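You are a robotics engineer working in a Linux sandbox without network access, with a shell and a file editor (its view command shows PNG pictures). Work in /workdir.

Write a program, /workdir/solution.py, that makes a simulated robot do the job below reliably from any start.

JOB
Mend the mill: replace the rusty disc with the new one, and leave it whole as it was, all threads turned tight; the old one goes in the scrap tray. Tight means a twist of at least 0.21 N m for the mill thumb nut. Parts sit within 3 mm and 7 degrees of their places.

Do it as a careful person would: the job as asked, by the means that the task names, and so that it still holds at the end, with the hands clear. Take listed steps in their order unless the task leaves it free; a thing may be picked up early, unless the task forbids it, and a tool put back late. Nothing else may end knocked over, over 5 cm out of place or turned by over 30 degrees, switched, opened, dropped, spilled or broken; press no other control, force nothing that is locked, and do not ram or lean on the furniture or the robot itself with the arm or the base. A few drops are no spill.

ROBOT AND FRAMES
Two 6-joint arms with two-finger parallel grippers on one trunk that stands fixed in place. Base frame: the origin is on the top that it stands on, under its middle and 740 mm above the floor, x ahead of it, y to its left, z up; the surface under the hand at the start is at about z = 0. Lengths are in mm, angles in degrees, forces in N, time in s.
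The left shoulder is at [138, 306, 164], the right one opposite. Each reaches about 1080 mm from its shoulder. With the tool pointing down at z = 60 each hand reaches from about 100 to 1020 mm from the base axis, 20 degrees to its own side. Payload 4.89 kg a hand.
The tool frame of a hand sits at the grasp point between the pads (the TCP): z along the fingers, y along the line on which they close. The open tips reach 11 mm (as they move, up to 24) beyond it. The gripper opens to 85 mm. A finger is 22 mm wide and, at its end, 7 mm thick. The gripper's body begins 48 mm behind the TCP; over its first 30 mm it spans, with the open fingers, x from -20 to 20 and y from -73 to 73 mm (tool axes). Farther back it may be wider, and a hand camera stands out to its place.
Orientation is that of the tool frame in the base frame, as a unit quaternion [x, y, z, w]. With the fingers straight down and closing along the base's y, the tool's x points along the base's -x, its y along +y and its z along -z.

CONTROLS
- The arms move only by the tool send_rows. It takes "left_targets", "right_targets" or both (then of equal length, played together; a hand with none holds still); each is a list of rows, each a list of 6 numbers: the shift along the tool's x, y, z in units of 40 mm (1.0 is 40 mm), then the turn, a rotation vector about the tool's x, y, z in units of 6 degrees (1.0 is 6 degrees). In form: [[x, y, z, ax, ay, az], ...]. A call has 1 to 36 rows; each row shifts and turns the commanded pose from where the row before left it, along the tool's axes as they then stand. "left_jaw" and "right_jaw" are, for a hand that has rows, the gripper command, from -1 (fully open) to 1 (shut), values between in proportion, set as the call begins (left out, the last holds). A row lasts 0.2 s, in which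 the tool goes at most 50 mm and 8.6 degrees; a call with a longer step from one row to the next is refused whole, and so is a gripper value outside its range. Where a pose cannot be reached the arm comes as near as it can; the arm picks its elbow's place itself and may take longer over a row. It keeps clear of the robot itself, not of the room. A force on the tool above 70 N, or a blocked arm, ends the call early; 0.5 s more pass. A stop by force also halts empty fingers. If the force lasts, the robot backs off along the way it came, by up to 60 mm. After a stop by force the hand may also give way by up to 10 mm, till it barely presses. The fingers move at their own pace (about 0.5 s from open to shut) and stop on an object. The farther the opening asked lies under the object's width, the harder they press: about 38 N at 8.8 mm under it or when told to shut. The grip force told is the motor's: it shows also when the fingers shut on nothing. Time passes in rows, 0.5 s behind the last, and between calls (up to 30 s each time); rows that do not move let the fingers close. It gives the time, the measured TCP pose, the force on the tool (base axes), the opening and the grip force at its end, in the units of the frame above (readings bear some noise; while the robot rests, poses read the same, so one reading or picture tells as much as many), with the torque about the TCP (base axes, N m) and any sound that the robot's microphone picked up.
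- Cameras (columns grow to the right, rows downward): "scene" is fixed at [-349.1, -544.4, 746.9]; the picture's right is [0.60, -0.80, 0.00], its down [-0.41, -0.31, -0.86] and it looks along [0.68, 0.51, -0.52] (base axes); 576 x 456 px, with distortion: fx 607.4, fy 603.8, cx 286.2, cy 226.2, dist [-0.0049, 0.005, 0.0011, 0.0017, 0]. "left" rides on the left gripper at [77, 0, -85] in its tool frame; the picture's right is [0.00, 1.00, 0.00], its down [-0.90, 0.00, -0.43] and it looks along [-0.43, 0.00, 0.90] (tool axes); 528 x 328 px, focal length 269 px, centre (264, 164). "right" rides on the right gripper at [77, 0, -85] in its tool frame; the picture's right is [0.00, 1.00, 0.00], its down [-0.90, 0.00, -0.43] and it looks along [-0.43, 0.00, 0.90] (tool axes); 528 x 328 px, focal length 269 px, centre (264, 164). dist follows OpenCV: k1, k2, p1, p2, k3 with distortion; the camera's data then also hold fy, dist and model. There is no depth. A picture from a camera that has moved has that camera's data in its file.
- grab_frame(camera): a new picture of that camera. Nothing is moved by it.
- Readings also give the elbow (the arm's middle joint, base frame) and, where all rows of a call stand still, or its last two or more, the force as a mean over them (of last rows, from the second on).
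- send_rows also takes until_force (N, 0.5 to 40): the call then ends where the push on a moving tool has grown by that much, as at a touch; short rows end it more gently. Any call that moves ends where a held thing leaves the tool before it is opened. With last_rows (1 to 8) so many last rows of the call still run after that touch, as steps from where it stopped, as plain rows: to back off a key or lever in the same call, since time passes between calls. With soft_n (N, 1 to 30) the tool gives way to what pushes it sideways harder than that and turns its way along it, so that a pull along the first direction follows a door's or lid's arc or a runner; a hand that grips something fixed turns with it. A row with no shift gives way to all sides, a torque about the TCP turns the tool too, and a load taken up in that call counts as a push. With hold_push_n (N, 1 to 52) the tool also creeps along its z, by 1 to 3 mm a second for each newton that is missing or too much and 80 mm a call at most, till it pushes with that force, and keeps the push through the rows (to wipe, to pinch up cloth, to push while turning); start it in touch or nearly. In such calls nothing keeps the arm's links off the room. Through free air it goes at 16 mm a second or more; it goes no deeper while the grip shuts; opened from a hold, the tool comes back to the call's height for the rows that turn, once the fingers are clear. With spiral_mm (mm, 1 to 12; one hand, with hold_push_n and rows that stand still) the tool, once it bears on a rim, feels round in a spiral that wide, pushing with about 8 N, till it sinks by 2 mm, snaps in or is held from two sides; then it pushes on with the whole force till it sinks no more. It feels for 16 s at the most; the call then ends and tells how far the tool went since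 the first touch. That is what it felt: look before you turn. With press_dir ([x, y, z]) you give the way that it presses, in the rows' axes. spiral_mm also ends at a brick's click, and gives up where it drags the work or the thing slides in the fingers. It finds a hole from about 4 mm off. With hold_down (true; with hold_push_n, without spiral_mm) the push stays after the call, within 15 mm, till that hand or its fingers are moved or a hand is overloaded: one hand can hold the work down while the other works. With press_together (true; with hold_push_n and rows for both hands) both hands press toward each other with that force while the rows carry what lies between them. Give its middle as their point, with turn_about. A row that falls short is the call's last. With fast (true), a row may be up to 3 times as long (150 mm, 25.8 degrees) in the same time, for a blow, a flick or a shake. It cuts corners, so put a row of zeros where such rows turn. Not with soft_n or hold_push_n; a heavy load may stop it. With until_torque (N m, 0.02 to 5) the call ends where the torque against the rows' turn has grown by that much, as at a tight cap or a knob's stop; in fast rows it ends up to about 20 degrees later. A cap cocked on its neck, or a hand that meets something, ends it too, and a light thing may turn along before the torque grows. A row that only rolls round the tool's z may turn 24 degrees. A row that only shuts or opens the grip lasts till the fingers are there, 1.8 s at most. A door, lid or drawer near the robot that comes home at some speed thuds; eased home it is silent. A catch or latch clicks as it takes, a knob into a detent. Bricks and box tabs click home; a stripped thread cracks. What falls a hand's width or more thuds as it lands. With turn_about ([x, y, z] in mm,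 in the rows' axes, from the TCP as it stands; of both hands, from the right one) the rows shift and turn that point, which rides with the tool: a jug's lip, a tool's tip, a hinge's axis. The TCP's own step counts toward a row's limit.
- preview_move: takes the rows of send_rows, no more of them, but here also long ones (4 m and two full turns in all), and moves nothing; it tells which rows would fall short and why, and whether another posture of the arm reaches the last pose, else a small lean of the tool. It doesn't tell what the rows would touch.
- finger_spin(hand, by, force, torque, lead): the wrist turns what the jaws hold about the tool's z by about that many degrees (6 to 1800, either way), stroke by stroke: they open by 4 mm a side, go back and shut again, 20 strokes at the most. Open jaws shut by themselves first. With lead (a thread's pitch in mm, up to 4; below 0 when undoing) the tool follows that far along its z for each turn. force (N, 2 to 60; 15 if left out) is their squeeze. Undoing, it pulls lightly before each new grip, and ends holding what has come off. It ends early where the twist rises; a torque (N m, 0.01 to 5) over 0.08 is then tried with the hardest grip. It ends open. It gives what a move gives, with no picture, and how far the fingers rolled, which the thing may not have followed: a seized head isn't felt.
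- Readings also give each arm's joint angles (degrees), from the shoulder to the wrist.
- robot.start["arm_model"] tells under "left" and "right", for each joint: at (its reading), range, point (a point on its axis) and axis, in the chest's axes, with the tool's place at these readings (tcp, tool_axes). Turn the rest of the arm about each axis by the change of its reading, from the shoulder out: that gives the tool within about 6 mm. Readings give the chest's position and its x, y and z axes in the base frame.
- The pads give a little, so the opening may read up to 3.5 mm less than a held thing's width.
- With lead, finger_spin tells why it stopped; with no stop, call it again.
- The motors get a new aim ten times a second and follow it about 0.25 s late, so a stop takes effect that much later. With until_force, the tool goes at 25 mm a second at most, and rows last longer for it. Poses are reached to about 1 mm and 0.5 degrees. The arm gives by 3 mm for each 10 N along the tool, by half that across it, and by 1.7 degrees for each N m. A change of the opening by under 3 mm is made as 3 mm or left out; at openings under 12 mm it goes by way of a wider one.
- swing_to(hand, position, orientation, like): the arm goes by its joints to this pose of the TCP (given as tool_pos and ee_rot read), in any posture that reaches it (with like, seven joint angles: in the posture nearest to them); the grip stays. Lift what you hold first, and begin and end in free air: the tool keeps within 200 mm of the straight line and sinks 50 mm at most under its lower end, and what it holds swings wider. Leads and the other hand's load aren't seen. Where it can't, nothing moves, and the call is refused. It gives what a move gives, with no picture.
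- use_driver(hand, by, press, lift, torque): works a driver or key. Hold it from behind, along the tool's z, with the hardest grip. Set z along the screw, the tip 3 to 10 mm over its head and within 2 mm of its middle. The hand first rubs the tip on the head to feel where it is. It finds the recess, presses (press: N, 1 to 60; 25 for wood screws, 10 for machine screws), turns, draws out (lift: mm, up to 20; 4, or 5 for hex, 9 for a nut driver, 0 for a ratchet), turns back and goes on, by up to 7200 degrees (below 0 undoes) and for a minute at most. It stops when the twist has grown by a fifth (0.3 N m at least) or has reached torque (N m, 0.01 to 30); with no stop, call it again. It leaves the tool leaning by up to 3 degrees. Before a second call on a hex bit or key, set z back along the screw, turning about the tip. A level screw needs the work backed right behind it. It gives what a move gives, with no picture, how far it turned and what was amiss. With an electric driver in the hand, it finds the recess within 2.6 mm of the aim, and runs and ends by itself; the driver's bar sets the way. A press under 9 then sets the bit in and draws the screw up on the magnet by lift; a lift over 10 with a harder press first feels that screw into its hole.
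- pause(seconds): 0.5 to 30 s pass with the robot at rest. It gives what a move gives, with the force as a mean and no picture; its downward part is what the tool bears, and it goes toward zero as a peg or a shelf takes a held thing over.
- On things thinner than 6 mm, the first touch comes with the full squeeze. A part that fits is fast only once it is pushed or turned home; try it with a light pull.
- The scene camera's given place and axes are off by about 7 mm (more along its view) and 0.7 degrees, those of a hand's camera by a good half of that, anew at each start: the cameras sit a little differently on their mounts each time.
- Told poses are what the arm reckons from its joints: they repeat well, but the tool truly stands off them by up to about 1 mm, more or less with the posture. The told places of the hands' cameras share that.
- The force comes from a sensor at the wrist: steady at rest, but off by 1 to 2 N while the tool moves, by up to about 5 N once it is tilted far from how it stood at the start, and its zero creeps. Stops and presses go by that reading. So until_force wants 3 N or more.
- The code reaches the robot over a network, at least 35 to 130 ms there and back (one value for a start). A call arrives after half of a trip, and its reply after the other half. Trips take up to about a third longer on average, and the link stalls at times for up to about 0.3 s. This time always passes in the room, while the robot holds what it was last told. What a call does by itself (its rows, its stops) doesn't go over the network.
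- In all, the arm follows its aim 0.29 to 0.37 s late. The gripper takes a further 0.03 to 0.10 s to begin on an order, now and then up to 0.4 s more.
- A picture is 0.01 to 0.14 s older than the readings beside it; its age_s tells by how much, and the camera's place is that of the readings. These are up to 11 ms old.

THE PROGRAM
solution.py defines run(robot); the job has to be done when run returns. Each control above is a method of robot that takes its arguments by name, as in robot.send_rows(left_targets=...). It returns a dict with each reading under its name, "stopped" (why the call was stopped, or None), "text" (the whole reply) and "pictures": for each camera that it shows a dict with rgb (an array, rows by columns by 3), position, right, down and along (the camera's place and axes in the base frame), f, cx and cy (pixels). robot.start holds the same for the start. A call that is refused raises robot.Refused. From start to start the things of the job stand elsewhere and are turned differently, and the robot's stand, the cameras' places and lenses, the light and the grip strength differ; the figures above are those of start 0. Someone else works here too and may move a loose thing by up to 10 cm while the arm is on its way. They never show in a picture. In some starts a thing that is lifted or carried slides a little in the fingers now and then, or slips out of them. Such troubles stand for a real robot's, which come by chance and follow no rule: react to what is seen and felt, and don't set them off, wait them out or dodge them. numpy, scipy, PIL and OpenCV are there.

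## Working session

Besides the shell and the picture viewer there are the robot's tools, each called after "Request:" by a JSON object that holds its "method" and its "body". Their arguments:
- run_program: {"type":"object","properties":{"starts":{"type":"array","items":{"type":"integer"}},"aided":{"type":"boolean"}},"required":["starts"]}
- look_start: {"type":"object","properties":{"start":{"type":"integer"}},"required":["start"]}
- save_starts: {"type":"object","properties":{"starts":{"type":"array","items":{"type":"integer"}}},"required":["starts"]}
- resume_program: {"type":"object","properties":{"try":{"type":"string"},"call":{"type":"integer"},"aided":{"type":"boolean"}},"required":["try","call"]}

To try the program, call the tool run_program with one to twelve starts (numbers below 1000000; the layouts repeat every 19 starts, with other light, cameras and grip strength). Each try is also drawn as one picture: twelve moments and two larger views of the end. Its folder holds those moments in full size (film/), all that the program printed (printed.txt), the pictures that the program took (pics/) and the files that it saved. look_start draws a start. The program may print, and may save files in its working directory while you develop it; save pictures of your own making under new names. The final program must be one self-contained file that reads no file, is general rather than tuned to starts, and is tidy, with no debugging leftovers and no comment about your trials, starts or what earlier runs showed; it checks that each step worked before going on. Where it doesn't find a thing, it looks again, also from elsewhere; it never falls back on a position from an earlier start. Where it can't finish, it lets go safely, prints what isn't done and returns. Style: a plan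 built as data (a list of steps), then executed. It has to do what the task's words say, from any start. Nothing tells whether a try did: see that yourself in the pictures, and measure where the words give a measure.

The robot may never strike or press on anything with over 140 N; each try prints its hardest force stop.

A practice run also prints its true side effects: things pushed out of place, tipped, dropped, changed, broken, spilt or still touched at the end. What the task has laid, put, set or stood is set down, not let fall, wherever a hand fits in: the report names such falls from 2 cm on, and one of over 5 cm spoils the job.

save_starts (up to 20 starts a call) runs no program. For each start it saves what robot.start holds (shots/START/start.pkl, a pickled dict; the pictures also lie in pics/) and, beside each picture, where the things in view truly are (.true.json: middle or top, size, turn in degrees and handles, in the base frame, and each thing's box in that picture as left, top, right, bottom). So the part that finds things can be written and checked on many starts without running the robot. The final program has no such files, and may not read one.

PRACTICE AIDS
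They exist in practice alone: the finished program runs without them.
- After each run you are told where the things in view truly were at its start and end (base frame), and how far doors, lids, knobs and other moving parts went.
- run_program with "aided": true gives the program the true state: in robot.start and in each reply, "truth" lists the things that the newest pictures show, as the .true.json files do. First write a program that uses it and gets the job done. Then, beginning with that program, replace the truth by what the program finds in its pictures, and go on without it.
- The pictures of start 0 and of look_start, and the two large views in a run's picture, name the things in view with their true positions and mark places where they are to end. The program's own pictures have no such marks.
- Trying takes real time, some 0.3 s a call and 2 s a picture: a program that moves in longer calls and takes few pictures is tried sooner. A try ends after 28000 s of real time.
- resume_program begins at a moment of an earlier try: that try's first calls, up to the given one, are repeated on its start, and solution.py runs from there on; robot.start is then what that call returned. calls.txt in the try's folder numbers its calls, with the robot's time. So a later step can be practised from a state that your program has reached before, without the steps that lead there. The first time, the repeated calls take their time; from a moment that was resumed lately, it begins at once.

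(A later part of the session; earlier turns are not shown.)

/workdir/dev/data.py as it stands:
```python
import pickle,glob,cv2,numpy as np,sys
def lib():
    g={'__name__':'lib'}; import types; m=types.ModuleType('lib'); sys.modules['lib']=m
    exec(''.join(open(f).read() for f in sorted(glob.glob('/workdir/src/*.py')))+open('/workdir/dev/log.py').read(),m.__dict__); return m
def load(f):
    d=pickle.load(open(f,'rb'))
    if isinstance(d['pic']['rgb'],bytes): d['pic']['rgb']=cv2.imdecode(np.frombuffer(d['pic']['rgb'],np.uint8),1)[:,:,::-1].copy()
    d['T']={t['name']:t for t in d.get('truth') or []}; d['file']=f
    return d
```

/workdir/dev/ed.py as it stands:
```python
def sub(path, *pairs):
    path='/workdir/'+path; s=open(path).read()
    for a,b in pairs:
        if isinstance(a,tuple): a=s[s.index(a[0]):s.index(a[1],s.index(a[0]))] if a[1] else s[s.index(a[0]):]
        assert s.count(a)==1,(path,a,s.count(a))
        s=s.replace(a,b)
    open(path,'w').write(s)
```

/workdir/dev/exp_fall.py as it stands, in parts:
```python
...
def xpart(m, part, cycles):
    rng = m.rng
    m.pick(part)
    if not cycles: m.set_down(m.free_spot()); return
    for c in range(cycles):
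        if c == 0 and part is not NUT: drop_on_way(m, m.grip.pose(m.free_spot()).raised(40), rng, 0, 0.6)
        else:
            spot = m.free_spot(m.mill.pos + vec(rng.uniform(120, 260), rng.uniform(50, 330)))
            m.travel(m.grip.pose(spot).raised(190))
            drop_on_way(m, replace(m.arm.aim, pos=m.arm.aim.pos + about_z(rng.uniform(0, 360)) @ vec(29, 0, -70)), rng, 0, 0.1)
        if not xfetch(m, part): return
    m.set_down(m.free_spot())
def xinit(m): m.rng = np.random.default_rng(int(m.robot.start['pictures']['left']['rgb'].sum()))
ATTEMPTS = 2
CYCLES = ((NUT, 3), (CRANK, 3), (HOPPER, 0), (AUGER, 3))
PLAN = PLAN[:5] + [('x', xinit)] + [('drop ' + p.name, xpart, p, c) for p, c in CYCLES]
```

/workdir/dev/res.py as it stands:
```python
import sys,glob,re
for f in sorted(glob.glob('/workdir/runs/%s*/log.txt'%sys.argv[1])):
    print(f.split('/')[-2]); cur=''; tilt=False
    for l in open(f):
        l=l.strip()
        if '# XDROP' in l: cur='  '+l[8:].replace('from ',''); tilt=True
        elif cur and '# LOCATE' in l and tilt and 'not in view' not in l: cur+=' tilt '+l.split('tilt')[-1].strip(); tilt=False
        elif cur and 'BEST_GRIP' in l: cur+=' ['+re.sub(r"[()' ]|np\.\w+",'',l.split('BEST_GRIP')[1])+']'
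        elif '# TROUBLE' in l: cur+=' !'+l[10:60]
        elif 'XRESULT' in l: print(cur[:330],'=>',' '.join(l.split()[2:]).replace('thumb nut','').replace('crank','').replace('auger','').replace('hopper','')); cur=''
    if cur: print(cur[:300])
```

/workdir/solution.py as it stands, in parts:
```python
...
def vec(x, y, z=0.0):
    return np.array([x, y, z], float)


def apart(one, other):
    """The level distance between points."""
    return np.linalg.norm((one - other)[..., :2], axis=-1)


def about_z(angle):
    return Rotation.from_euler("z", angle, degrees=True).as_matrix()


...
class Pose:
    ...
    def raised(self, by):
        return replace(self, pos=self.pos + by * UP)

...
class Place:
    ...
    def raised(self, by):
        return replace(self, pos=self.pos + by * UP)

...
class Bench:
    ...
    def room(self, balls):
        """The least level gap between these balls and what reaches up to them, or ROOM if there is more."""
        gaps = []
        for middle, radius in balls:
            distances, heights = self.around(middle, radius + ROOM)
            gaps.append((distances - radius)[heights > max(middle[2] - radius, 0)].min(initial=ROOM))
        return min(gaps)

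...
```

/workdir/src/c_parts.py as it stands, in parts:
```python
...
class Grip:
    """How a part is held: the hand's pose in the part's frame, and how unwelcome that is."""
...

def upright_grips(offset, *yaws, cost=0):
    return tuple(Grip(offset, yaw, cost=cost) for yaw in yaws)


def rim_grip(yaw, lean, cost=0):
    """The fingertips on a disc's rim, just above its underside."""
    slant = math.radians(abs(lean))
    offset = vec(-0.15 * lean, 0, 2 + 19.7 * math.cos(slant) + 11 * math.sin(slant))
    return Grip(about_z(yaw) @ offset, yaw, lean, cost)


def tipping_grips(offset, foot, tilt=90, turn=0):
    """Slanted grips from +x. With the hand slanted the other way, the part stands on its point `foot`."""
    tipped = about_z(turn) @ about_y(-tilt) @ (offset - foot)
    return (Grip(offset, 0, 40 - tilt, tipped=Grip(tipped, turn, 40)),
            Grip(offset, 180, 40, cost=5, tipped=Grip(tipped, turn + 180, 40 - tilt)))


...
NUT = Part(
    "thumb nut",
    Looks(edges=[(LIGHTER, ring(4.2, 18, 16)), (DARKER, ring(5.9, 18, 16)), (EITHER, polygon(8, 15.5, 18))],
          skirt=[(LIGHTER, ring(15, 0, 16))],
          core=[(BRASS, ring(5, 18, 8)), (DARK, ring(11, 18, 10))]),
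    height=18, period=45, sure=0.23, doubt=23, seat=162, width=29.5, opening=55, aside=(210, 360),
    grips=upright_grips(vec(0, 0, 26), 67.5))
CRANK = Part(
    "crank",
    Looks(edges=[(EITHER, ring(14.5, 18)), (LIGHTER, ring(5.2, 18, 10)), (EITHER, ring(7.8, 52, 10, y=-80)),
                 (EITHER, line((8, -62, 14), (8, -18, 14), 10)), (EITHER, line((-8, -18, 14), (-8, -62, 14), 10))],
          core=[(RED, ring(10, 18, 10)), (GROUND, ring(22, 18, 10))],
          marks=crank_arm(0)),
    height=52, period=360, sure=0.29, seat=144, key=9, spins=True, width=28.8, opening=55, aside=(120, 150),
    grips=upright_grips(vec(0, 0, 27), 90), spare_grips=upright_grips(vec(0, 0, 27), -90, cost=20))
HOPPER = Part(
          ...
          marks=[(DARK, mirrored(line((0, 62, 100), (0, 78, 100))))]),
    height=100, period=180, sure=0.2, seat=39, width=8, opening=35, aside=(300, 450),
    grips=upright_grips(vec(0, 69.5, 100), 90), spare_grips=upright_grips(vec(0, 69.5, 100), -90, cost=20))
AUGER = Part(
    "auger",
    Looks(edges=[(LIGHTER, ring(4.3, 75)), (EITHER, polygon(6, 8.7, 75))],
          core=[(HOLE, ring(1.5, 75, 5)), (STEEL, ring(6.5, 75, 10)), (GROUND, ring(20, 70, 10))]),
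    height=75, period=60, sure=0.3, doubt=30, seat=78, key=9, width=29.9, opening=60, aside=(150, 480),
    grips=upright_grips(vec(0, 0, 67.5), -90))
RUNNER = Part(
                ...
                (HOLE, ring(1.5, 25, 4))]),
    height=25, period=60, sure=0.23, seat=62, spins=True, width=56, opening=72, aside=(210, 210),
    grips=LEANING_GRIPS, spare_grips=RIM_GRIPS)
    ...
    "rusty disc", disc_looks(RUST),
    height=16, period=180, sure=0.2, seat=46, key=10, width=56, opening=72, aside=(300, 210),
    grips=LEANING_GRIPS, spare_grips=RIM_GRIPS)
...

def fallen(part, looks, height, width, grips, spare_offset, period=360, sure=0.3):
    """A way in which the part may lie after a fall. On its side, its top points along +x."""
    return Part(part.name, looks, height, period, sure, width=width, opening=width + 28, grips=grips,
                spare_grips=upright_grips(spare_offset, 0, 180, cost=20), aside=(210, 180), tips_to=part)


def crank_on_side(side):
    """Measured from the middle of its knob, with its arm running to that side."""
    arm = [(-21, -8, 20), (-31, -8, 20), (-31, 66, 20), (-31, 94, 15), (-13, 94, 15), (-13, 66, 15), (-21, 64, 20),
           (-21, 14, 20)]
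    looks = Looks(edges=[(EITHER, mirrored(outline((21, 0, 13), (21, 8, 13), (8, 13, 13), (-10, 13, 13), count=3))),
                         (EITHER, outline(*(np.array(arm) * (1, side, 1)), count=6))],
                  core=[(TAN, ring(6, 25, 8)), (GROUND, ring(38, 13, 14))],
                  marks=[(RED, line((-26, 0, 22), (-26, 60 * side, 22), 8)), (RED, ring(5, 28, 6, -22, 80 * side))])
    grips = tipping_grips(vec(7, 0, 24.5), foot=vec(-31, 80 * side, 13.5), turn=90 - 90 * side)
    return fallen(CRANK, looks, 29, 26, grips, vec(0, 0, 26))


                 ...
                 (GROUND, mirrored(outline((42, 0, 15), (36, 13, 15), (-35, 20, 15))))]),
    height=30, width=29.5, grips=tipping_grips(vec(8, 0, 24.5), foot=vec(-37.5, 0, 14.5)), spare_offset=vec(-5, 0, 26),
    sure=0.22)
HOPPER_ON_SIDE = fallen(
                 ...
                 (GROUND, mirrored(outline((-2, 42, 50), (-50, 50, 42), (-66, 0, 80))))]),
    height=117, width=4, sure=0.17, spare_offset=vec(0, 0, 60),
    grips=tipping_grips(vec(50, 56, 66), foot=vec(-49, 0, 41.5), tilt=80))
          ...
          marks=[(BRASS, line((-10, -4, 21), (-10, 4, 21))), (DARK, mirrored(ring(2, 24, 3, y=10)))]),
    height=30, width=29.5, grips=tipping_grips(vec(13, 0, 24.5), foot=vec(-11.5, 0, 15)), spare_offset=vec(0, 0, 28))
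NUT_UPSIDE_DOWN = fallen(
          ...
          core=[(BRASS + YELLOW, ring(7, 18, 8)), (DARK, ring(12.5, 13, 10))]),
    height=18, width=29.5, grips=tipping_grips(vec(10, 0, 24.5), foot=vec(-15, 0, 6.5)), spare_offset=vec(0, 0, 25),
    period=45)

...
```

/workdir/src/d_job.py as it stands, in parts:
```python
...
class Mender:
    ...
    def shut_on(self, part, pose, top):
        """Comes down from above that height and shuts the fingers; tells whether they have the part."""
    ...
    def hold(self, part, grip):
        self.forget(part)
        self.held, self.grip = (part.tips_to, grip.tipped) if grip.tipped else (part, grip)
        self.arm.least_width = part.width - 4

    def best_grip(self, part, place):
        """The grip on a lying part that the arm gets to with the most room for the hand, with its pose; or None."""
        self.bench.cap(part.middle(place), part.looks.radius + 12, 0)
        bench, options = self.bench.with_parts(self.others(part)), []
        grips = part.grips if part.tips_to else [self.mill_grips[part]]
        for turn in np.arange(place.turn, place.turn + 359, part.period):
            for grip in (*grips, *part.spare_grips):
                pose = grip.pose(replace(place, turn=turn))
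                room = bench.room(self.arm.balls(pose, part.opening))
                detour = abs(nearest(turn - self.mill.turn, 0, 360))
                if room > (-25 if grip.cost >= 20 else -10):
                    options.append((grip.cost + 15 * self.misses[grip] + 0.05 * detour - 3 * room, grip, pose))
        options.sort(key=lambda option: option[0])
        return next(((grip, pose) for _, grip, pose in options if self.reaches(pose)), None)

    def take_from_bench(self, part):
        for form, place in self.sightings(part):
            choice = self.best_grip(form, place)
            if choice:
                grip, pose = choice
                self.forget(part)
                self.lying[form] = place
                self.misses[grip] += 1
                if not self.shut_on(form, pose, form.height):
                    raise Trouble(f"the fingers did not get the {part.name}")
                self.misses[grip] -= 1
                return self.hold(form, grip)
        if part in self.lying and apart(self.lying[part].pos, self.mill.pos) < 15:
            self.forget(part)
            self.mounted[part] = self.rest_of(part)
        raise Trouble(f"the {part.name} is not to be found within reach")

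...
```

View /workdir/start0/pics/000_scene.png

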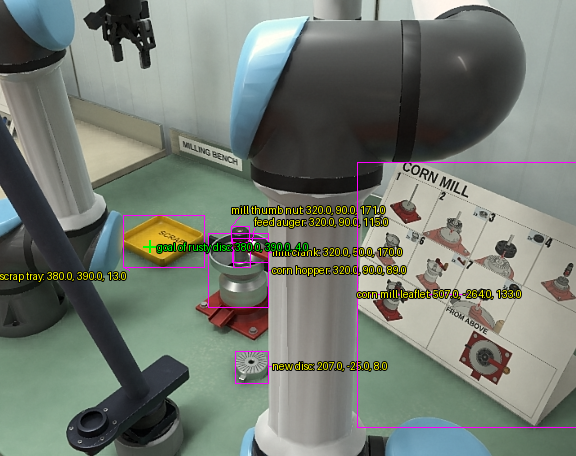

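```bash
cd /workdir; tail -40 runs/023_start43/log.txt | cut -c1-230; ls runs/023_start43 | head -20
```

```text
560 t821 move_along<travel<shut_on [370.0, 139.3, 212.1] yaw -89.7 tilt 0.3 F [0.0, -0.4, 0.4] T -0.02 w 35.2  
561 t822 jaws<shut_on<take_from_mill [370.0, 139.4, 212.2] yaw -89.7 tilt 0.3 F [-0.1, -0.3, 0.6] T -0.02 w 60.5  
562 t826 feel<shut_on<take_from_mill [370.1, 139.3, 145.7] yaw -89.6 tilt 0.3 F [0.0, -0.1, 0.7] T -0.02 w 60.5  
563 t827 move_along<move<settle [370.1, 139.3, 145.8] yaw -89.6 tilt 0.3 F [0.1, -0.3, 0.6] T -0.02 w 60.5  
564 t828 move_along<move<settle [369.7, 140.7, 145.9] yaw -89.6 tilt 0.3 F [0.2, -0.7, 0.7] T -0.03 w 60.5  
565 t830 jaws<shut_on<take_from_mill [369.7, 140.7, 145.8] yaw -90.0 tilt 0.3 F [0.1, 0.1, 0.7] T -0.03 w 30.1  
   # FREE_SPOT (array([150., 480.]), 0)
568 t835 feel<drop_on_way<xpart [369.7, 140.5, 258.3] yaw -90.0 tilt 0.3 F [0.3, -0.3, -0.9] T -0.03 w 30.1  
569 t837 drop_on_way<xpart<succeeds [388.1, 200.1, 186.5] yaw -89.8 tilt 0.4 F [0.2, -0.3, -0.4] T -0.02 w 28.2  
570 t838 drop_on_way<xpart<succeeds [405.2, 255.3, 162.1] yaw -89.8 tilt 0.3 F [0.4, -0.8, 0.3] T -0.05 w 35.2  
   # XDROP auger from z 95 at [ 36. 115.]
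571 t839 move_along<move<drop_on_way [405.2, 255.0, 187.3] yaw -89.8 tilt 0.3 F [0.0, 0.1, 0.1] T -0.04 w 35.2  
572 t841 jaws<fingers_empty<recover [405.2, 255.0, 187.2] yaw -89.8 tilt 0.3 F [0.2, 0.0, 0.2] T -0.05 w 0.0  
573 t842 move_along<move<let_go [405.4, 255.0, 188.3] yaw -89.8 tilt 0.3 F [0.4, 0.2, 0.2] T -0.06 w 0.0  
574 t843 jaws<let_go<recover [405.4, 255.0, 188.3] yaw -89.8 tilt 0.3 F [0.4, 0.0, 0.1] T -0.06 w 60.5  
575 t844 move_along<move<let_go [405.2, 255.1, 208.9] yaw -89.8 tilt 0.3 F [-0.1, -0.2, 0.3] T -0.02 w 60.5  
576 t845 jaws<withdraw<recover [405.4, 255.2, 208.8] yaw -89.8 tilt 0.3 F [0.0, -0.3, 0.3] T -0.04 w 74.2  
577 t846 move_along<move<withdraw [405.3, 255.0, 240.8] yaw -89.9 tilt 0.1 F [0.5, 0.3, 0.2] T -0.02 w 74.2  
579 t847 move_along<travel<sight [405.3, 255.0, 240.4] yaw -89.9 tilt 0.2 F [0.3, 0.1, 0.2] T -0.02 w 74.2  
581 PIC p110 ['sight', 'take_from_bench'] 
   # LOCATE auger q 0.24 at [504.8 154.4] 16 reach 150 known 141.5 15.5 err [ 2.8 41.4  6. ] 4.6 tilt 91
   # LOCATE auger form2 q 0.27 at [500.8 116.9] 17 reach 150  err [-1.2  3.9  0. ] 0.0 tilt 91
583 t851 move_along<travel<sight [500.5, 116.5, 331.6] yaw -89.8 tilt 0.3 F [0.0, 0.0, 0.2] T -0.03 w 74.2  
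585 PIC p111 ['sight', 'sight'] 
   # LOCATE auger q 0.11 at [480.1 127.1] 32 reach 150 known 148.2 -28.5 err [-21.9  14.1   6. ] 20.6 tilt 91
   # LOCATE auger form2 q 0.20 at [500.5 111.6] 182 reach 150  err [-1.5 -1.4  0. ] 0.0 tilt 91
586 t857 move_along<travel<guesses [329.4, -149.8, 430.6] yaw -0.0 tilt 14.9 F [1.0, -0.5, -0.1] T -0.08 w 74.2  
588 PIC p112 ['guesses', 'take_from_bench'] 
   # LOCATE auger q 0.31 at [444.1  81.6] 28 reach 450 known 177.7 28.3 err [-57.9 -31.4   6. ] 17.5 tilt 91
   # LOCATE auger form2 q 0.25 at [503.6 115.8] 183 reach 450  err [1.6 2.8 0. ] 0.0 tilt 91
590 t862 move_along<travel<sight [504.0, 115.9, 331.1] yaw -89.8 tilt 0.2 F [0.0, -0.5, 0.5] T -0.03 w 74.2  
592 PIC p113 ['sight', 'take_from_bench'] 
   # LOCATE auger q 0.09 at [480.5 113.7] 39 reach 150 known 160.1 -21.0 err [-21.5   0.7   6. ] 28.1 tilt 91
   # LOCATE auger form2 q 0.25 at [500.2 113.9] 13 reach 150  err [-1.8  0.9  0. ] 0.0 tilt 91
   # BEST_GRIP (0, 0.0, '', 13)
594 t870 move_along<travel<shut_on [495.7, 112.4, 65.3] yaw 12.7 tilt 0.3 F [0.1, -0.1, 0.9] T -0.03 w 74.2  
595 t871 jaws<shut_on<take_from_bench [495.8, 112.4, 65.0] yaw 12.7 tilt 0.3 F [0.2, -0.1, 0.7] T -0.02 w 57.3  
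596 t874 feel<shut_on<take_from_bench [495.5, 112.3, 26.3] yaw 12.6 tilt 0.3 F [-0.2, -0.4, 1.0] T -0.02 w 57.3  
597 t875 move_along<move<settle [495.5, 112.3, 26.5] yaw 12.7 tilt 0.3 F [0.0, -0.2, 0.6] T -0.01 w 57.3  
598 t876 jaws<shut_on<take_from_bench [495.5, 112.2, 26.6] yaw 12.7 tilt 0.3 F [-0.5, 0.0, 0.9] T -0.01 w 27.5  
calls.txt
film
film.png
log.txt
p001.pkl
p002.pkl
p003.pkl
p004.pkl
p005.pkl
p006.pkl
p007.pkl
p008.pkl
p009.pkl
p010.pkl
p011.pkl
p012.pkl
p013.pkl
p014.pkl
p015.pkl
p016.pkl
```

```bash
cd /workdir/dev; python3 - <<'E'
from data import *
for k in range(100,114):
    d=load('/workdir/runs/023_start43/p%03d.pkl'%k); t=d['T'].get('corn mill leaflet')
    print(k,d['call'],d['pos'],t and (t['centre'],t['yaw'],t.get('size'),t['tilt']))
print(d['mill'])
E
ls ../runs/023_start43/film; tail -5 ../runs/023_start43/calls.txt | cut -c1-200; cat ../runs/023_start43/printed.txt | tail
```

```text
100 512 [ 329.  -149.6  429.3] None
101 516 [471.5 159.6 259.8] ([630.0, -87.0, 133.0], -77.0, [420.0, 193.0, 265.0], 0)
102 520 [412.2  86.2 331.8] ([630.0, -87.0, 133.0], -77.0, [420.0, 193.0, 265.0], 0)
103 523 [329.8 250.  431.1] None
104 526 [539.1 290.5 429.8] None
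105 530 [416.9  37.3 332.1] ([630.0, -87.0, 133.0], -77.0, [420.0, 193.0, 265.0], 0)
106 534 [396.7  67.  274.3] ([630.0, -87.0, 133.0], -77.0, [420.0, 193.0, 265.0], 0)
107 537 [539.  540.8 429.1] None
108 540 [370.4  40.8 428.8] ([630.0, -87.0, 133.0], -77.0, [420.0, 193.0, 265.0], 0)
109 544 [446.8 103.8 331.5] ([630.0, -87.0, 133.0], -77.0, [420.0, 193.0, 265.0], 0)
110 581 [405.3 255.  240.4] ([630.0, -88.0, 133.0], -77.0, [420.0, 193.0, 265.0], 0)
111 585 [500.5 117.  331.6] ([630.0, -88.0, 133.0], -77.0, [420.0, 193.0, 265.0], 0)
112 588 [ 329.6 -149.7  430.3] None
113 592 [503.9 115.6 331.1] ([630.0, -88.0, 133.0], -77.0, [420.0, 193.0, 265.0], 0)
(array([369.69322158, 140.39380182,   0.        ]), 0.125)
00_0s.png
01_39s.png
02_75s.png
03_98s.png
04_140s.png
05_201s.png
06_280s.png
07_393s.png
08_542s.png
09_640s.png
10_749s.png
11_876s.png
594 869.8 s send_rows
595 871.1 s send_rows
596 873.8 s send_rows
597 874.9 s send_rows
598 876.2 s send_rows
  File "solution.py", line 1407, in xpart
    if not xfetch(m, part): return
           ~~~~~~^^^^^^^^^
  File "solution.py", line 1392, in xfetch
    m.fetch(part); note('XRESULT %s ok attempts %d calls %d' % (part.name, a + 1, m.robot.n - t0)); return True
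    ~~~~~~~^^^^^^
  File "solution.py", line 959, in fetch
    self.set_down(self.free_spot(near=self.arm.pos))
                  ~~~~~~~~~~~~~~^^^^^^^^^^^^^^^^^^^
TypeError: _spy.<locals>.wrapped() got an unexpected keyword argument 'near'
```

View /workdir/runs/023_start43/film.png

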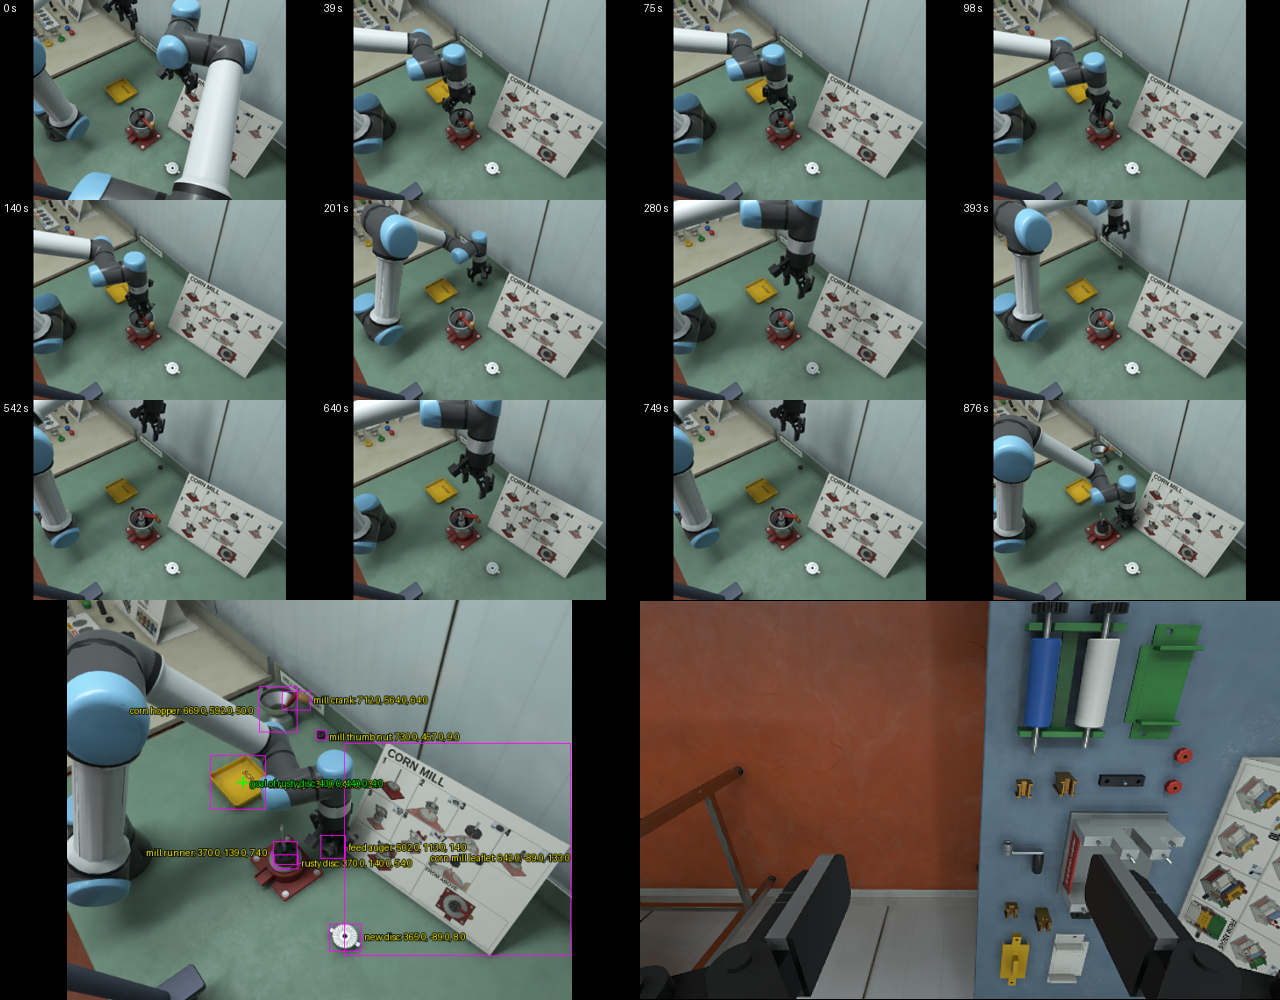

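```bash
cd /workdir/dev; python3 - <<'E'
from ed import sub
sub('src/c_parts.py',
('''def rim_grip(yaw, lean, cost=0):''','''def spare_grips(offset, *yaws):
    """Upright grips, and the same slanted about the pads, for where the hand lacks room."""
    def grip(yaw, lean):
        shift = vec(-14 * math.sin(math.radians(lean)), 0, 0.08 * abs(lean))
        return Grip(offset + about_z(yaw) @ shift, yaw, lean, 20 + 0.6 * abs(lean))

    return tuple(grip(yaw, lean) for yaw in yaws for lean in (0, 25, -25))


def rim_grip(yaw, lean, cost=0):'''),
('''def upright_grips(offset, *yaws, cost=0):
    return tuple(Grip(offset, yaw, cost=cost) for yaw in yaws)


''',''),
("grips=upright_grips(vec(0, 0, 26), 67.5))","grips=(Grip(vec(0, 0, 26), 67.5),), spare_grips=spare_grips(vec(0, 0, 26), 67.5))"),
("grips=upright_grips(vec(0, 0, 27), 90), spare_grips=upright_grips(vec(0, 0, 27), -90, cost=20))","grips=(Grip(vec(0, 0, 27), 90),), spare_grips=spare_grips(vec(0, 0, 27), 90, -90, 55, -55, 125, -125))"),
("grips=upright_grips(vec(0, 69.5, 100), 90), spare_grips=upright_grips(vec(0, 69.5, 100), -90, cost=20))","grips=(Grip(vec(0, 69.5, 100), 90),), spare_grips=(Grip(vec(0, 69.5, 100), -90, cost=20),))"),
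("grips=upright_grips(vec(0, 0, 67.5), -90))","grips=(Grip(vec(0, 0, 67.5), -90),), spare_grips=spare_grips(vec(0, 0, 67.5), -90))"),
("spare_grips=upright_grips(spare_offset, 0, 180, cost=20)","spare_grips=spare_grips(spare_offset, 0, 180)"),
("aside=(300, 450)","aside=(240, 480)"),("aside=(150, 480)","aside=(90, 480)"),("aside=(300, 210)","aside=(210, 210)"),("aside=(210, 360)","aside=(210, 330)"),
)
E
cd ..; sed -i 's/CYCLES = .*/CYCLES = ((NUT, 2), (CRANK, 3), (HOPPER, 0), (AUGER, 3))/' dev/exp_fall.py
python3 - <<'E'
import re
s=open('/workdir/dev/exp_fall.py').read()
s=s.replace("if c == 0 and part is not NUT: drop","if c == 0 and part in NEAR: drop").replace("ATTEMPTS = 2","ATTEMPTS = 2\nNEAR = (AUGER,)").replace("raised(190))","raised(150))")
open('/workdir/dev/exp_fall.py','w').write(s)
E
cat src/*.py dev/log.py dev/exp_fall.py > solution.py; python3 -c "import solution"
```

```text
(no output)
```

Request:
{"method": "run_program", "body": {"starts": [38,39,40,43], "aided": true}}

```text
start 38: the program ran to its end; ended at 780 s after 599 calls; force stops 0; side effects: cm crank was dropped, not set down; cm auger was dropped, not set down; picture: runs/024_start38/film.png
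truly, at the start (base frame, mm): new disc middle [207.0, -25.0, 8.0], turned -167.0 degrees; mill runner middle [320.0, 90.0, 74.0], turned -90.0 degrees; feed auger middle [320.0, 90.0, 115.0], turned -90.0 degrees; corn hopper middle [320.0, 90.0, 89.0], turned -90.0 degrees; mill crank middle [320.0, 50.0, 170.0], turned -90.0 degrees; mill thumb nut middle [320.0, 90.0, 171.0], turned -90.0 degrees; scrap tray middle [380.0, 390.0, 13.0], turned -90.0 degrees; corn mill leaflet middle [507.0, -264.0, 133.0], turned -102.0 degrees
truly, at the end (base frame, mm): new disc middle [207.0, -25.0, 8.0], turned -167.0 degrees; mill runner middle [320.0, 90.0, 74.0], turned -90.0 degrees; feed auger middle [409.0, 570.0, 38.0], turned 157.0 degrees; corn hopper middle [559.0, 574.0, 50.0], turned -91.0 degrees; mill crank middle [439.0, 202.0, 26.0], turned -90.0 degrees; mill thumb nut middle [520.0, 437.0, 9.0], turned 53.0 degrees; rusty disc middle [320.0, 90.0, 54.0], turned -90.0 degrees; scrap top [380.0, 391.0, 4.0], turned -90.0 degrees; scrap tray middle [380.0, 391.0, 13.0], turned -90.0 degrees
Could not drop auger: the part slipped out of the fingers.
The mill is mended.

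start 39: the program ran to its end; ended at 800 s after 564 calls; force stops 0; side effects: none; picture: runs/024_start39/film.png
truly, at the start (base frame, mm): new disc middle [244.0, -193.0, 8.0], turned -52.0 degrees; mill runner middle [270.0, 40.0, 74.0], turned -90.0 degrees; feed auger middle [270.0, 40.0, 115.0], turned -90.0 degrees; corn hopper middle [270.0, 40.0, 89.0], turned -90.0 degrees; mill crank middle [270.0, 0.0, 170.0], turned -90.0 degrees; mill thumb nut middle [270.0, 40.0, 171.0], turned -90.0 degrees; scrap top [330.0, 340.0, 4.0], turned -90.0 degrees; corn mill leaflet middle [551.0, -181.0, 133.0], turned -96.0 degrees; scrap tray middle [330.0, 340.0, 13.0], turned -90.0 degrees
truly, at the end (base frame, mm): new disc middle [244.0, -193.0, 8.0], turned -52.0 degrees; mill runner middle [270.0, 40.0, 74.0], turned -90.0 degrees; feed auger middle [270.0, 40.0, 115.0], turned 145.0 degrees; corn hopper middle [509.0, 552.0, 50.0], turned -90.0 degrees; mill crank middle [483.0, 374.0, 13.0], turned -136.0 degrees; mill thumb nut middle [482.0, 373.0, 12.0], turned 23.0 degrees; rusty disc middle [270.0, 40.0, 54.0], turned -90.0 degrees; scrap top [330.0, 340.0, 4.0], turned -90.0 degrees; corn mill leaflet middle [551.0, -181.0, 133.0], turned -96.0 degrees
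The mill is mended.

start 40: the program ran to its end; ended at 950 s after 733 calls; force stops 0; side effects: cm crank was dropped, not set down; cm auger was dropped, not set down; picture: runs/024_start40/film.png
truly, at the start (base frame, mm): new disc middle [271.0, -240.0, 8.0], turned -38.0 degrees; mill runner middle [270.0, -110.0, 74.0], turned -90.0 degrees; feed auger middle [270.0, -110.0, 115.0], turned -90.0 degrees; corn hopper middle [270.0, -110.0, 89.0], turned -90.0 degrees; mill crank middle [270.0, -150.0, 170.0], turned -90.0 degrees; mill thumb nut middle [270.0, -110.0, 171.0], turned -90.0 degrees; scrap top [330.0, 190.0, 4.0], turned -90.0 degrees; corn mill leaflet middle [484.0, -380.0, 133.0], turned -91.0 degrees
truly, at the end (base frame, mm): new disc middle [271.0, -240.0, 8.0], turned -38.0 degrees; mill runner middle [270.0, -110.0, 74.0], turned -90.0 degrees; feed auger middle [360.0, 370.0, 38.0], turned -105.0 degrees; corn hopper middle [509.0, 373.0, 50.0], turned -89.0 degrees; mill crank middle [391.0, 3.0, 26.0], turned -89.0 degrees; mill thumb nut middle [455.0, 270.0, 9.0], turned 147.0 degrees; rusty disc middle [270.0, -110.0, 54.0], turned -90.0 degrees; scrap top [330.0, 190.0, 4.0], turned -90.0 degrees; scrap tray middle [330.0, 190.0, 13.0], turned -90.0 degrees
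Could not drop crank: the part slipped out of the fingers.
Could not drop auger: the part slipped out of the fingers.
The mill is mended.

start 43: the program ran to its end; ended at 820 s after 563 calls; force stops 0; side effects: cm auger was dropped, not set down; cm crank was dropped, not set down; picture: runs/024_start43/film.png
truly, at the start (base frame, mm): new disc middle [365.0, -89.0, 8.0], turned -68.0 degrees; mill runner middle [370.0, 140.0, 74.0], turned -90.0 degrees; feed auger middle [370.0, 140.0, 115.0], turned -90.0 degrees; corn hopper middle [370.0, 140.0, 89.0], turned -90.0 degrees; mill crank middle [370.0, 100.0, 170.0], turned -90.0 degrees; mill thumb nut middle [370.0, 140.0, 171.0], turned -90.0 degrees; scrap top [430.0, 440.0, 4.0], turned -90.0 degrees; corn mill leaflet middle [630.0, -87.0, 133.0], turned -77.0 degrees; scrap tray middle [430.0, 440.0, 13.0], turned -90.0 degrees
truly, at the end (base frame, mm): new disc middle [365.0, -89.0, 8.0], turned -68.0 degrees; mill runner middle [370.0, 140.0, 74.0], turned -90.0 degrees; feed auger middle [460.0, 621.0, 38.0], turned -8.0 degrees; corn hopper middle [611.0, 621.0, 50.0], turned -90.0 degrees; mill crank middle [518.0, 359.0, 26.0], turned -92.0 degrees; mill thumb nut middle [578.0, 469.0, 9.0], turned -24.0 degrees; rusty disc middle [370.0, 140.0, 54.0], turned -90.0 degrees; scrap top [423.0, 441.0, 4.0], turned -85.0 degrees; scrap tray middle [423.0, 441.0, 13.0], turned -85.0 degrees
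Could not drop hopper: the part slipped out of the fingers.
The mill is mended.
```

```bash
cd /workdir/dev; python3 res.py 024
```

```text
024_start38
  thumb nut z 104 at [147. 101.] tilt 0 [67.5,0.0,,2587] =>  ok attempts 1 calls 10
  thumb nut z 103 at [229. 180.] tilt 0 [67.5,0.0,,113] =>  ok attempts 1 calls 15
  crank z 102 at [230.  88.] tilt 0 [90,0.0,,90] =>  ok attempts 1 calls 14
  crank z 104 at [259. 272.] tilt 90 [0,0,,352] [0,-50,tip,272] !the part slipped out of the fingers [90,25,,370] [90,0.0,,90] =>  ok attempts 2 calls 75
  crank z 104 at [257. 250.] tilt 0 [-55,0,,-58] [90,0.0,,99] =>  ok attempts 1 calls 32
  auger z 117 at [11. 63.] tilt 91 [0,-50,tip,345] [-90,0.0,,-105] =>  ok attempts 1 calls 31
  auger z 104 at [209. 221.] tilt 0 [-90,0.0,,-90] =>  ok attempts 1 calls 12
  auger z 103 at [192. 265.] tilt 91 [180,40,tip,338] [-90,0.0,,-450] =>  ok attempts 1 calls 33
  auger z 40 at [287. 211.] tilt 0 [-90,0.0,,-90] =>  ok attempts 1 calls 10
  auger z 103 at [178. 220.] tilt 0 [-90,0.0,,-90] =>  ok attempts 1 calls 10
  auger z 103 at [166. 220.] tilt 91 [0,0,,12] [0,-50,tip,90] [-90,0.0,,-90] =>  ok attempts 1 calls 49
024_start39
  thumb nut z 104 at [162.  83.] tilt 180 [0,-50,tip,5] !the part slipped out of the fingers [0,0,,25] [0,-50,tip,92] [67.5,0.0,,67] =>  ok attempts 2 calls 75
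  thumb nut z 104 at [192. 338.] tilt 0 [67.5,0.0,,67] =>  ok attempts 1 calls 10
  crank z 103 at [221. 266.] tilt 90 [0,0,,134] !the fingers met something on the way to the crank [180,0,,314] !the fingers met something on the way to the crank [0,-25,,134] !the fingers met something on the way to the crank [180,25,,314] !the fingers met something on the way to the crank =>  FAILED at [212. 334. 13.] tilt 90
  auger z 218 at [ 7. 37.] tilt 0 [None] !the auger is not to be found within reach !the auger is not to be found within reach !the auger is not to be found within reach !the auger is not to be found within reach =>  FAILED at [ -0. -0. 115.] tilt 0
024_start40
  thumb nut z 104 at [229. 177.] tilt 0 [67.5,0.0,,2588] =>  ok attempts 1 calls 12
  thumb nut z 103 at [165. 166.] tilt 180 [None] [0,-50,tip,175] !the part slipped out of the fingers [0,-50,tip,91] [0,-50,tip,93] [67.5,0.0,,428] =>  ok attempts 2 calls 99
  crank z 103 at [162. 205.] tilt 0 [90,0.0,,92] =>  ok attempts 1 calls 14
  crank z 105 at [161. 106.] tilt 0 [90,0.0,,442] =>  ok attempts 1 calls 14
  crank z 103 at [199. 224.] tilt 90 [0,0,,15] [0,-50,tip,90] [90,0.0,,92] =>  ok attempts 1 calls 52
  crank z 102 at [249. 253.] tilt 90 [0,-50,tip,200] [90,0.0,,89] =>  ok attempts 1 calls 36
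  auger z 66 at [ 47. 250.] tilt 91 [180,0,,420] [0,-50,tip,-360] [-90,0.0,,-90] =>  ok attempts 1 calls 52
  auger z 104 at [186. 318.] tilt 91 [0,0,,352] [0,-50,tip,268] [-90,0.0,,-90] =>  ok attempts 1 calls 50
  auger z 103 at [256.  80.] tilt 91 [0,-50,tip,80] [-90,0.0,,286] =>  ok attempts 1 calls 34
  auger z 41 at [ 90. 480.] tilt 0 [-90,0.0,,-90] =>  ok attempts 1 calls 10
  auger z 102 at [176. 281.] tilt 0 [-90,0.0,,-90] =>  ok attempts 1 calls 10
  auger z 103 at [173. 282.] tilt 0 [-90,0.0,,-90] =>  ok attempts 1 calls 12
024_start43
  thumb nut z 104 at [280. 226.] tilt 0 [67.5,25,,2542] [67.5,0.0,,67] =>  ok attempts 1 calls 33
  thumb nut z 103 at [229. 333.] tilt 0 [67.5,0.0,,67] =>  ok attempts 1 calls 14
  crank z 103 at [196. 139.] tilt 90 [0,0,,54] [0,-50,tip,90] [90,0.0,,92] =>  ok attempts 1 calls 52
  crank z 104 at [259. 274.] tilt 90 [0,0,,38] [0,-50,tip,272] [90,0.0,,92] =>  ok attempts 1 calls 50
  crank z 104 at [140. 197.] tilt 0 [90,0,,88] !the fingers met something on the way to the crank [-90,0,,-92] !the fingers met something on the way to the crank [55,0,,53] !the fingers met something on the way to the crank [-125,0,,-127] !the fingers met something on the way to the crank =>  FAILED at [149. 218. 26.] tilt 0
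  auger z 45 at [ 33. 171.] tilt 0 [-90,0.0,,-90] =>  ok attempts 1 calls 14
  auger z 102 at [286. 169.] tilt 91 [0,-50,tip,50] [-90,0.0,,-90] =>  ok attempts 1 calls 33
  auger z 104 at [288. 246.] tilt 91 [0,0,,195] [0,-50,tip,90] [-90,0.0,,300] =>  ok attempts 1 calls 52
```

```bash
cd /workdir/runs; for s in 38 39 40; do echo == $s; n=$(grep -n "TROUBLE the part slipped" 024_start$s/log.txt | head -1 | cut -d: -f1); sed -n "$((n-14)),$((n+1))p" 024_start$s/log.txt | cut -c1-190; done
```

```text
== 38
233 t302 jaws<let_go<set_down [620.2, 360.6, 25.7] yaw -90.3 tilt 0.2 F [0.0, -0.8, -0.3] T -0.01 w 54.5  
234 t304 move_along<move<let_go [619.2, 360.2, 74.3] yaw -90.3 tilt 0.1 F [1.2, -0.5, -1.0] T -0.03 w 54.5  
236 t310 move_along<travel<sight [620.0, 360.2, 239.5] yaw 90.2 tilt 0.2 F [0.7, 0.5, -0.8] T -0.02 w 54.5  
238 PIC p017 ['sight', 'take_from_bench'] 
   # LOCATE crank q 0.20 at [701.7 384.5] 268 reach 150  err [-0.1 18.5  3. ] -1.8 tilt 90
   # LOCATE crank form0 q 0.56 at [620.6 360. ] 272 reach 150 known 0.6 2.0 err [-1.2  0.5  0. ] 0.0 tilt 90
   # BEST_GRIP (0, -50, 'tip', 272)
240 t319 move_along<travel<shut_on [620.8, 353.6, 64.2] yaw -87.5 tilt 50.2 F [0.1, 1.9, -0.4] T 0.02 w 54.5  
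241 t320 jaws<shut_on<take_from_bench [620.6, 353.7, 64.5] yaw -87.6 tilt 50.2 F [0.0, 1.9, -0.3] T 0.0 w 54.5  
242 t323 feel<shut_on<take_from_bench [620.5, 353.7, 25.1] yaw -88.2 tilt 49.8 F [0.1, 1.9, -0.2] T 0.02 w 54.5  
243 t324 move_along<move<settle [620.5, 353.7, 25.2] yaw -88.2 tilt 49.8 F [0.2, 2.0, 0.1] T 0.02 w 54.5  
244 t325 jaws<shut_on<take_from_bench [620.5, 353.6, 25.4] yaw -88.2 tilt 49.8 F [0.7, 1.9, 0.6] T 0.08 w 24.0  
   # FREE_SPOT (array([300., 270.]), 0)
247 t327 move_along<travel<set_down [619.1, 343.3, 99.9] yaw -76.6 tilt 38.3 F [0.2, 2.2, -0.1] T 0.06 w 0.0 stopped in row 5 : the held thing left the tool 
   # TROUBLE the part slipped out of the fingers
248 t328 jaws<fingers_empty<recover [619.2, 343.4, 99.9] yaw -76.5 tilt 38.1 F [0.0, 2.2, -0.3] T 0.04 w 0.0  
== 39
137 PIC p011 ['sight', 'sight'] 
   # LOCATE thumb nut q 0.19 at [391.7 149.8] 32 reach 150 known 48.3 -12.2 err [-1.3 -1.2  0. ] -2.5 tilt 180
   # LOCATE thumb nut form4 q 0.24 at [354.3 303.6] 232 reach 150  err [-38.7 152.6   0. ] 0.0 tilt 180
   # LOCATE thumb nut form5 q 0.56 at [393.3 151.1] 5 reach 150  err [0.3 0.1 0. ] 0.0 tilt 180
   # BEST_GRIP (0, -50, 'tip', 5)
139 t199 move_along<travel<shut_on [402.9, 152.1, 53.4] yaw 5.1 tilt 50.2 F [2.2, 0.2, -0.2] T 0.02 w 69.8  
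140 t201 jaws<shut_on<take_from_bench [402.9, 152.1, 53.6] yaw 5.1 tilt 50.1 F [2.1, 0.3, 0.1] T 0.03 w 57.7  
141 t203 feel<shut_on<take_from_bench [403.7, 152.6, 24.5] yaw 5.1 tilt 50.1 F [2.0, 0.2, 0.4] T 0.03 w 57.7  
142 t204 move_along<move<settle [403.6, 152.6, 24.5] yaw 5.1 tilt 50.1 F [2.1, 0.2, 0.4] T 0.04 w 57.7  
143 t205 move_along<move<settle [403.3, 151.0, 24.7] yaw 5.1 tilt 50.1 F [1.9, 0.1, 0.4] T 0.03 w 57.7  
144 t206 move_along<move<settle [403.6, 152.6, 24.5] yaw 5.1 tilt 50.1 F [2.4, 0.2, 0.4] T 0.02 w 57.7  
145 t207 jaws<shut_on<take_from_bench [403.8, 152.7, 24.6] yaw 5.1 tilt 49.8 F [1.9, 0.5, 0.4] T 0.05 w 29.1  
   # FREE_SPOT (array([210., 240.]), 90)
148 t211 move_along<travel<set_down [450.3, 220.3, 74.0] yaw 56.8 tilt 4.9 F [-0.1, -0.6, -0.7] T 0.01 w 0.0 stopped in row 13 : the held thing left the tool 
   # TROUBLE the part slipped out of the fingers
149 t212 jaws<fingers_empty<recover [450.3, 220.2, 73.9] yaw 56.6 tilt 5.0 F [0.3, -0.6, -0.4] T 0.01 w 0.0  
== 40
   # LOCATE thumb nut q 0.12 at [658.6   2.7] -7 reach 150 known 230.0 -7.1 err [-2.4 -0.3  0. ] -2.8 tilt 180
   # LOCATE thumb nut form4 q 0.18 at [651.   -7.8] 205 reach 150  err [-10.  -10.8   0. ] 0.0 tilt 180
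   # LOCATE thumb nut form5 q 0.42 at [659.7   3.6] 40 reach 150  err [-1.3  0.6  0. ] 0.0 tilt 180
   # BEST_GRIP (0, -50, 'tip', 175)
175 t232 move_along<travel<shut_on [647.4, 5.1, 240.4] yaw -174.5 tilt 48.5 F [1.0, 2.2, -2.9] T -0.13 w 69.2  
176 t234 move_along<travel<shut_on [649.8, 4.0, 52.4] yaw 175.6 tilt 49.9 F [1.4, 2.2, -2.4] T -0.15 w 69.2  
177 t236 jaws<shut_on<take_from_bench [649.8, 4.0, 52.3] yaw 175.5 tilt 49.8 F [1.2, 2.2, -2.2] T -0.13 w 57.2  
178 t238 feel<shut_on<take_from_bench [649.8, 3.8, 24.3] yaw 175.5 tilt 49.8 F [1.8, 2.6, -2.6] T -0.19 w 57.2  
179 t239 move_along<move<settle [649.8, 3.8, 24.5] yaw 175.5 tilt 49.8 F [1.7, 2.6, -2.3] T -0.18 w 57.2  
180 t240 move_along<move<settle [649.8, 3.8, 24.5] yaw 175.5 tilt 49.8 F [1.7, 2.7, -2.6] T -0.19 w 57.2  
181 t240 move_along<move<settle [649.9, 5.3, 24.7] yaw 175.2 tilt 50.1 F [1.3, 2.4, -2.6] T -0.16 w 57.2  
182 t242 jaws<shut_on<take_from_bench [649.8, 5.4, 24.6] yaw 175.3 tilt 50.1 F [1.0, 2.7, -2.7] T -0.19 w 31.2  
   # FREE_SPOT (array([300., 210.]), 90)
185 t250 move_along<travel<set_down [582.9, 70.8, 68.5] yaw 44.0 tilt 25.1 F [0.9, 1.1, -1.5] T 0.01 w 0.0 stopped in row 36 : the held thing left the tool 
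   # TROUBLE the part slipped out of the fingers
186 t251 jaws<fingers_empty<recover [583.1, 70.7, 68.6] yaw 44.0 tilt 25.1 F [1.3, 1.3, -1.3] T 0.01 w 0.0  
```

```bash
cd /workdir/runs; grep -h -A8 "BEST_GRIP.*tip" 024_start*/log.txt | grep "jaws<shut_on" | awk '{print $NF}' | tr '\n' ' '; echo; n=$(grep -n "TROUBLE the fingers met" 024_start43/log.txt | head -1 | cut -d: -f1); sed -n "$((n-8)),$((n+1))p" 024_start43/log.txt | cut -c1-190;  n=$(grep -n "TROUBLE the fingers met" 024_start39/log.txt | head -1 | cut -d: -f1); sed -n "$((n-8)),$((n+1))p" 024_start39/log.txt | cut -c1-190
```

```text
54.5 24.0 57.6 27.6 57.6 27.6 58.1 27.6 57.7 29.1 57.7 28.8 57.2 31.2 57.2 30.4 58.0 29.2 54.0 24.0 54.4 24.0 58.0 27.6 58.0 27.6 57.2 27.6 54.4 24.0 54.4 24.0 57.6 27.5 57.9 27.5 
348 PIC p024 ['sight', 'sight'] 
   # LOCATE crank q 0.54 at [520.1 397.5] -2 reach 150 known 60.7 -2.1 err [-0.3 -1.2  0. ] -0.2 tilt 0
   # LOCATE crank form0 q 0.16 at [520.1 315.4] 342 reach 150  err [ 8.8 -3.6  0. ] 0.0 tilt 0
   # LOCATE crank form1 q 0.18 at [514.  315.5] 195 reach 150  err [-10.4  -3.1   0. ] 0.0 tilt 0
   # BEST_GRIP (90, 0, '', 88)
350 t483 move_along<travel<shut_on [519.8, 397.1, 87.0] yaw 87.7 tilt 0.1 F [-0.3, -0.2, 0.3] T -0.02 w 69.1  
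351 t484 jaws<shut_on<take_from_bench [519.7, 397.2, 86.9] yaw 87.7 tilt 0.1 F [-0.2, 0.0, 0.5] T -0.02 w 55.0  
352 t488 feel<shut_on<take_from_bench [520.5, 397.7, 45.0] yaw 87.7 tilt 0.3 F [0.6, -0.2, 1.8] T -0.01 w 55.0 stopped in row 14 : FORCE; the commanded pose now lies on the row's line, as fa
   # TROUBLE the fingers met something on the way to the crank
353 t489 jaws<withdraw<recover [520.4, 397.6, 45.0] yaw 87.7 tilt 0.2 F [0.1, 0.1, 0.1] T 0.0 w 69.1  
259 PIC p018 ['sight', 'sight'] 
   # LOCATE crank q 0.29 at [517.1 378.4] 306 reach 150 known 76.4 -53.5 err [  8.  -24.7   3. ] -8.6 tilt 90
   # LOCATE crank form0 q 0.18 at [453.8 341.5] 293 reach 150  err [  8.  -12.8   0. ] 0.0 tilt 90
   # LOCATE crank form1 q 0.54 at [446.4 350. ] 134 reach 150  err [-2.  -0.6  0. ] 0.0 tilt 90
   # BEST_GRIP (0, 0, '', 134)
261 t362 move_along<travel<shut_on [446.9, 349.9, 62.9] yaw 133.8 tilt 0.2 F [0.4, -0.8, -0.2] T 0.03 w 69.8  
262 t364 jaws<shut_on<take_from_bench [446.8, 350.2, 64.1] yaw 133.8 tilt 0.3 F [0.5, -0.5, 0.0] T 0.01 w 54.9  
263 t366 feel<shut_on<take_from_bench [446.9, 350.4, 37.8] yaw 133.8 tilt 0.3 F [0.5, -0.4, 1.1] T 0.01 w 54.9 stopped in row 9 : FORCE; the commanded pose now lies on the row's line, as far
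   # TROUBLE the fingers met something on the way to the crank
264 t368 jaws<withdraw<recover [446.9, 350.3, 37.8] yaw 133.8 tilt 0.3 F [0.5, -0.9, 0.1] T 0.01 w 68.8  
```

```bash
cd /workdir/dev; python3 - <<'E'
from ed import sub
sub('src/c_parts.py',
("    grips=(Grip(vec(0, 0, 27), 90),), spare_grips=spare_grips(vec(0, 0, 27), 90, -90, 55, -55, 125, -125))",
 "    grips=(Grip(vec(0, 0, 27), 90),),\n    spare_grips=spare_grips(vec(0, 0, 27), 90, -90) + spare_grips(vec(0, -80, 53), 0, 90, 180, -90))"),
("def fallen(part, looks, height, width, grips, spare_offset, period=360, sure=0.3):","def fallen(part, looks, height, width, grips, spares, period=360, sure=0.3):"),
("spare_grips=spare_grips(spare_offset, 0, 180), aside","spare_grips=spares, aside"),
("    return fallen(CRANK, looks, 29, 26, grips, vec(0, 0, 26))",
 "    spares = spare_grips(vec(0, 0, 26), 0, 180) + spare_grips(vec(-26, 45 * side, 29), 90, -90)\n    return fallen(CRANK, looks, 29, 26, grips, spares)"),
("""    height=30, width=29.5, grips=tipping_grips(vec(8, 0, 24.5), foot=vec(-37.5, 0, 14.5)), spare_offset=vec(-5, 0, 26),
    sure=0.22)""","""    height=30, width=29.5, sure=0.22,
    grips=tipping_grips(vec(8, 0, 24.5), foot=vec(-37.5, 0, 14.5)), spares=spare_grips(vec(-5, 0, 26), 0, 180))"""),
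("spare_offset=vec(0, 0, 60),","spares=(),"),
("""    height=30, width=29.5, grips=tipping_grips(vec(13, 0, 24.5), foot=vec(-11.5, 0, 15)), spare_offset=vec(0, 0, 28))""",
"""    height=30, width=29.5,
    grips=tipping_grips(vec(13, 0, 24.5), foot=vec(-11.5, 0, 15)), spares=spare_grips(vec(0, 0, 28), 0, 90, 180, -90))"""),
("""    height=18, width=29.5, grips=tipping_grips(vec(10, 0, 24.5), foot=vec(-15, 0, 6.5)), spare_offset=vec(0, 0, 25),
    period=45)""","""    height=18, width=29.5, period=45,
    grips=tipping_grips(vec(10, 0, 24.5), foot=vec(-15, 0, 6.5)), spares=spare_grips(vec(0, 0, 25), 0))"""),
)
sub('src/d_job.py',
("self.arm.least_width = part.width - 4","self.arm.least_width = self.arm.width - 4"),
("""                if not self.shut_on(form, pose, form.height):
""","""                fits = self.shut_on(form, pose, form.height)
                if not (fits or grip in form.spare_grips and 5 < self.arm.width < form.width):
"""),
("apart(self.lying[part].pos, self.mill.pos) < 15:","apart(self.lying[part].pos, self.mill.pos) < 100:"),
("if room > (-25 if grip.cost >= 20 else -10):","if room > (-25 if grip in part.spare_grips else -10):"),
)
E
cd ..; cat src/*.py dev/log.py > solution.py; python3 -c "import solution"
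```

```text
(no output)
```

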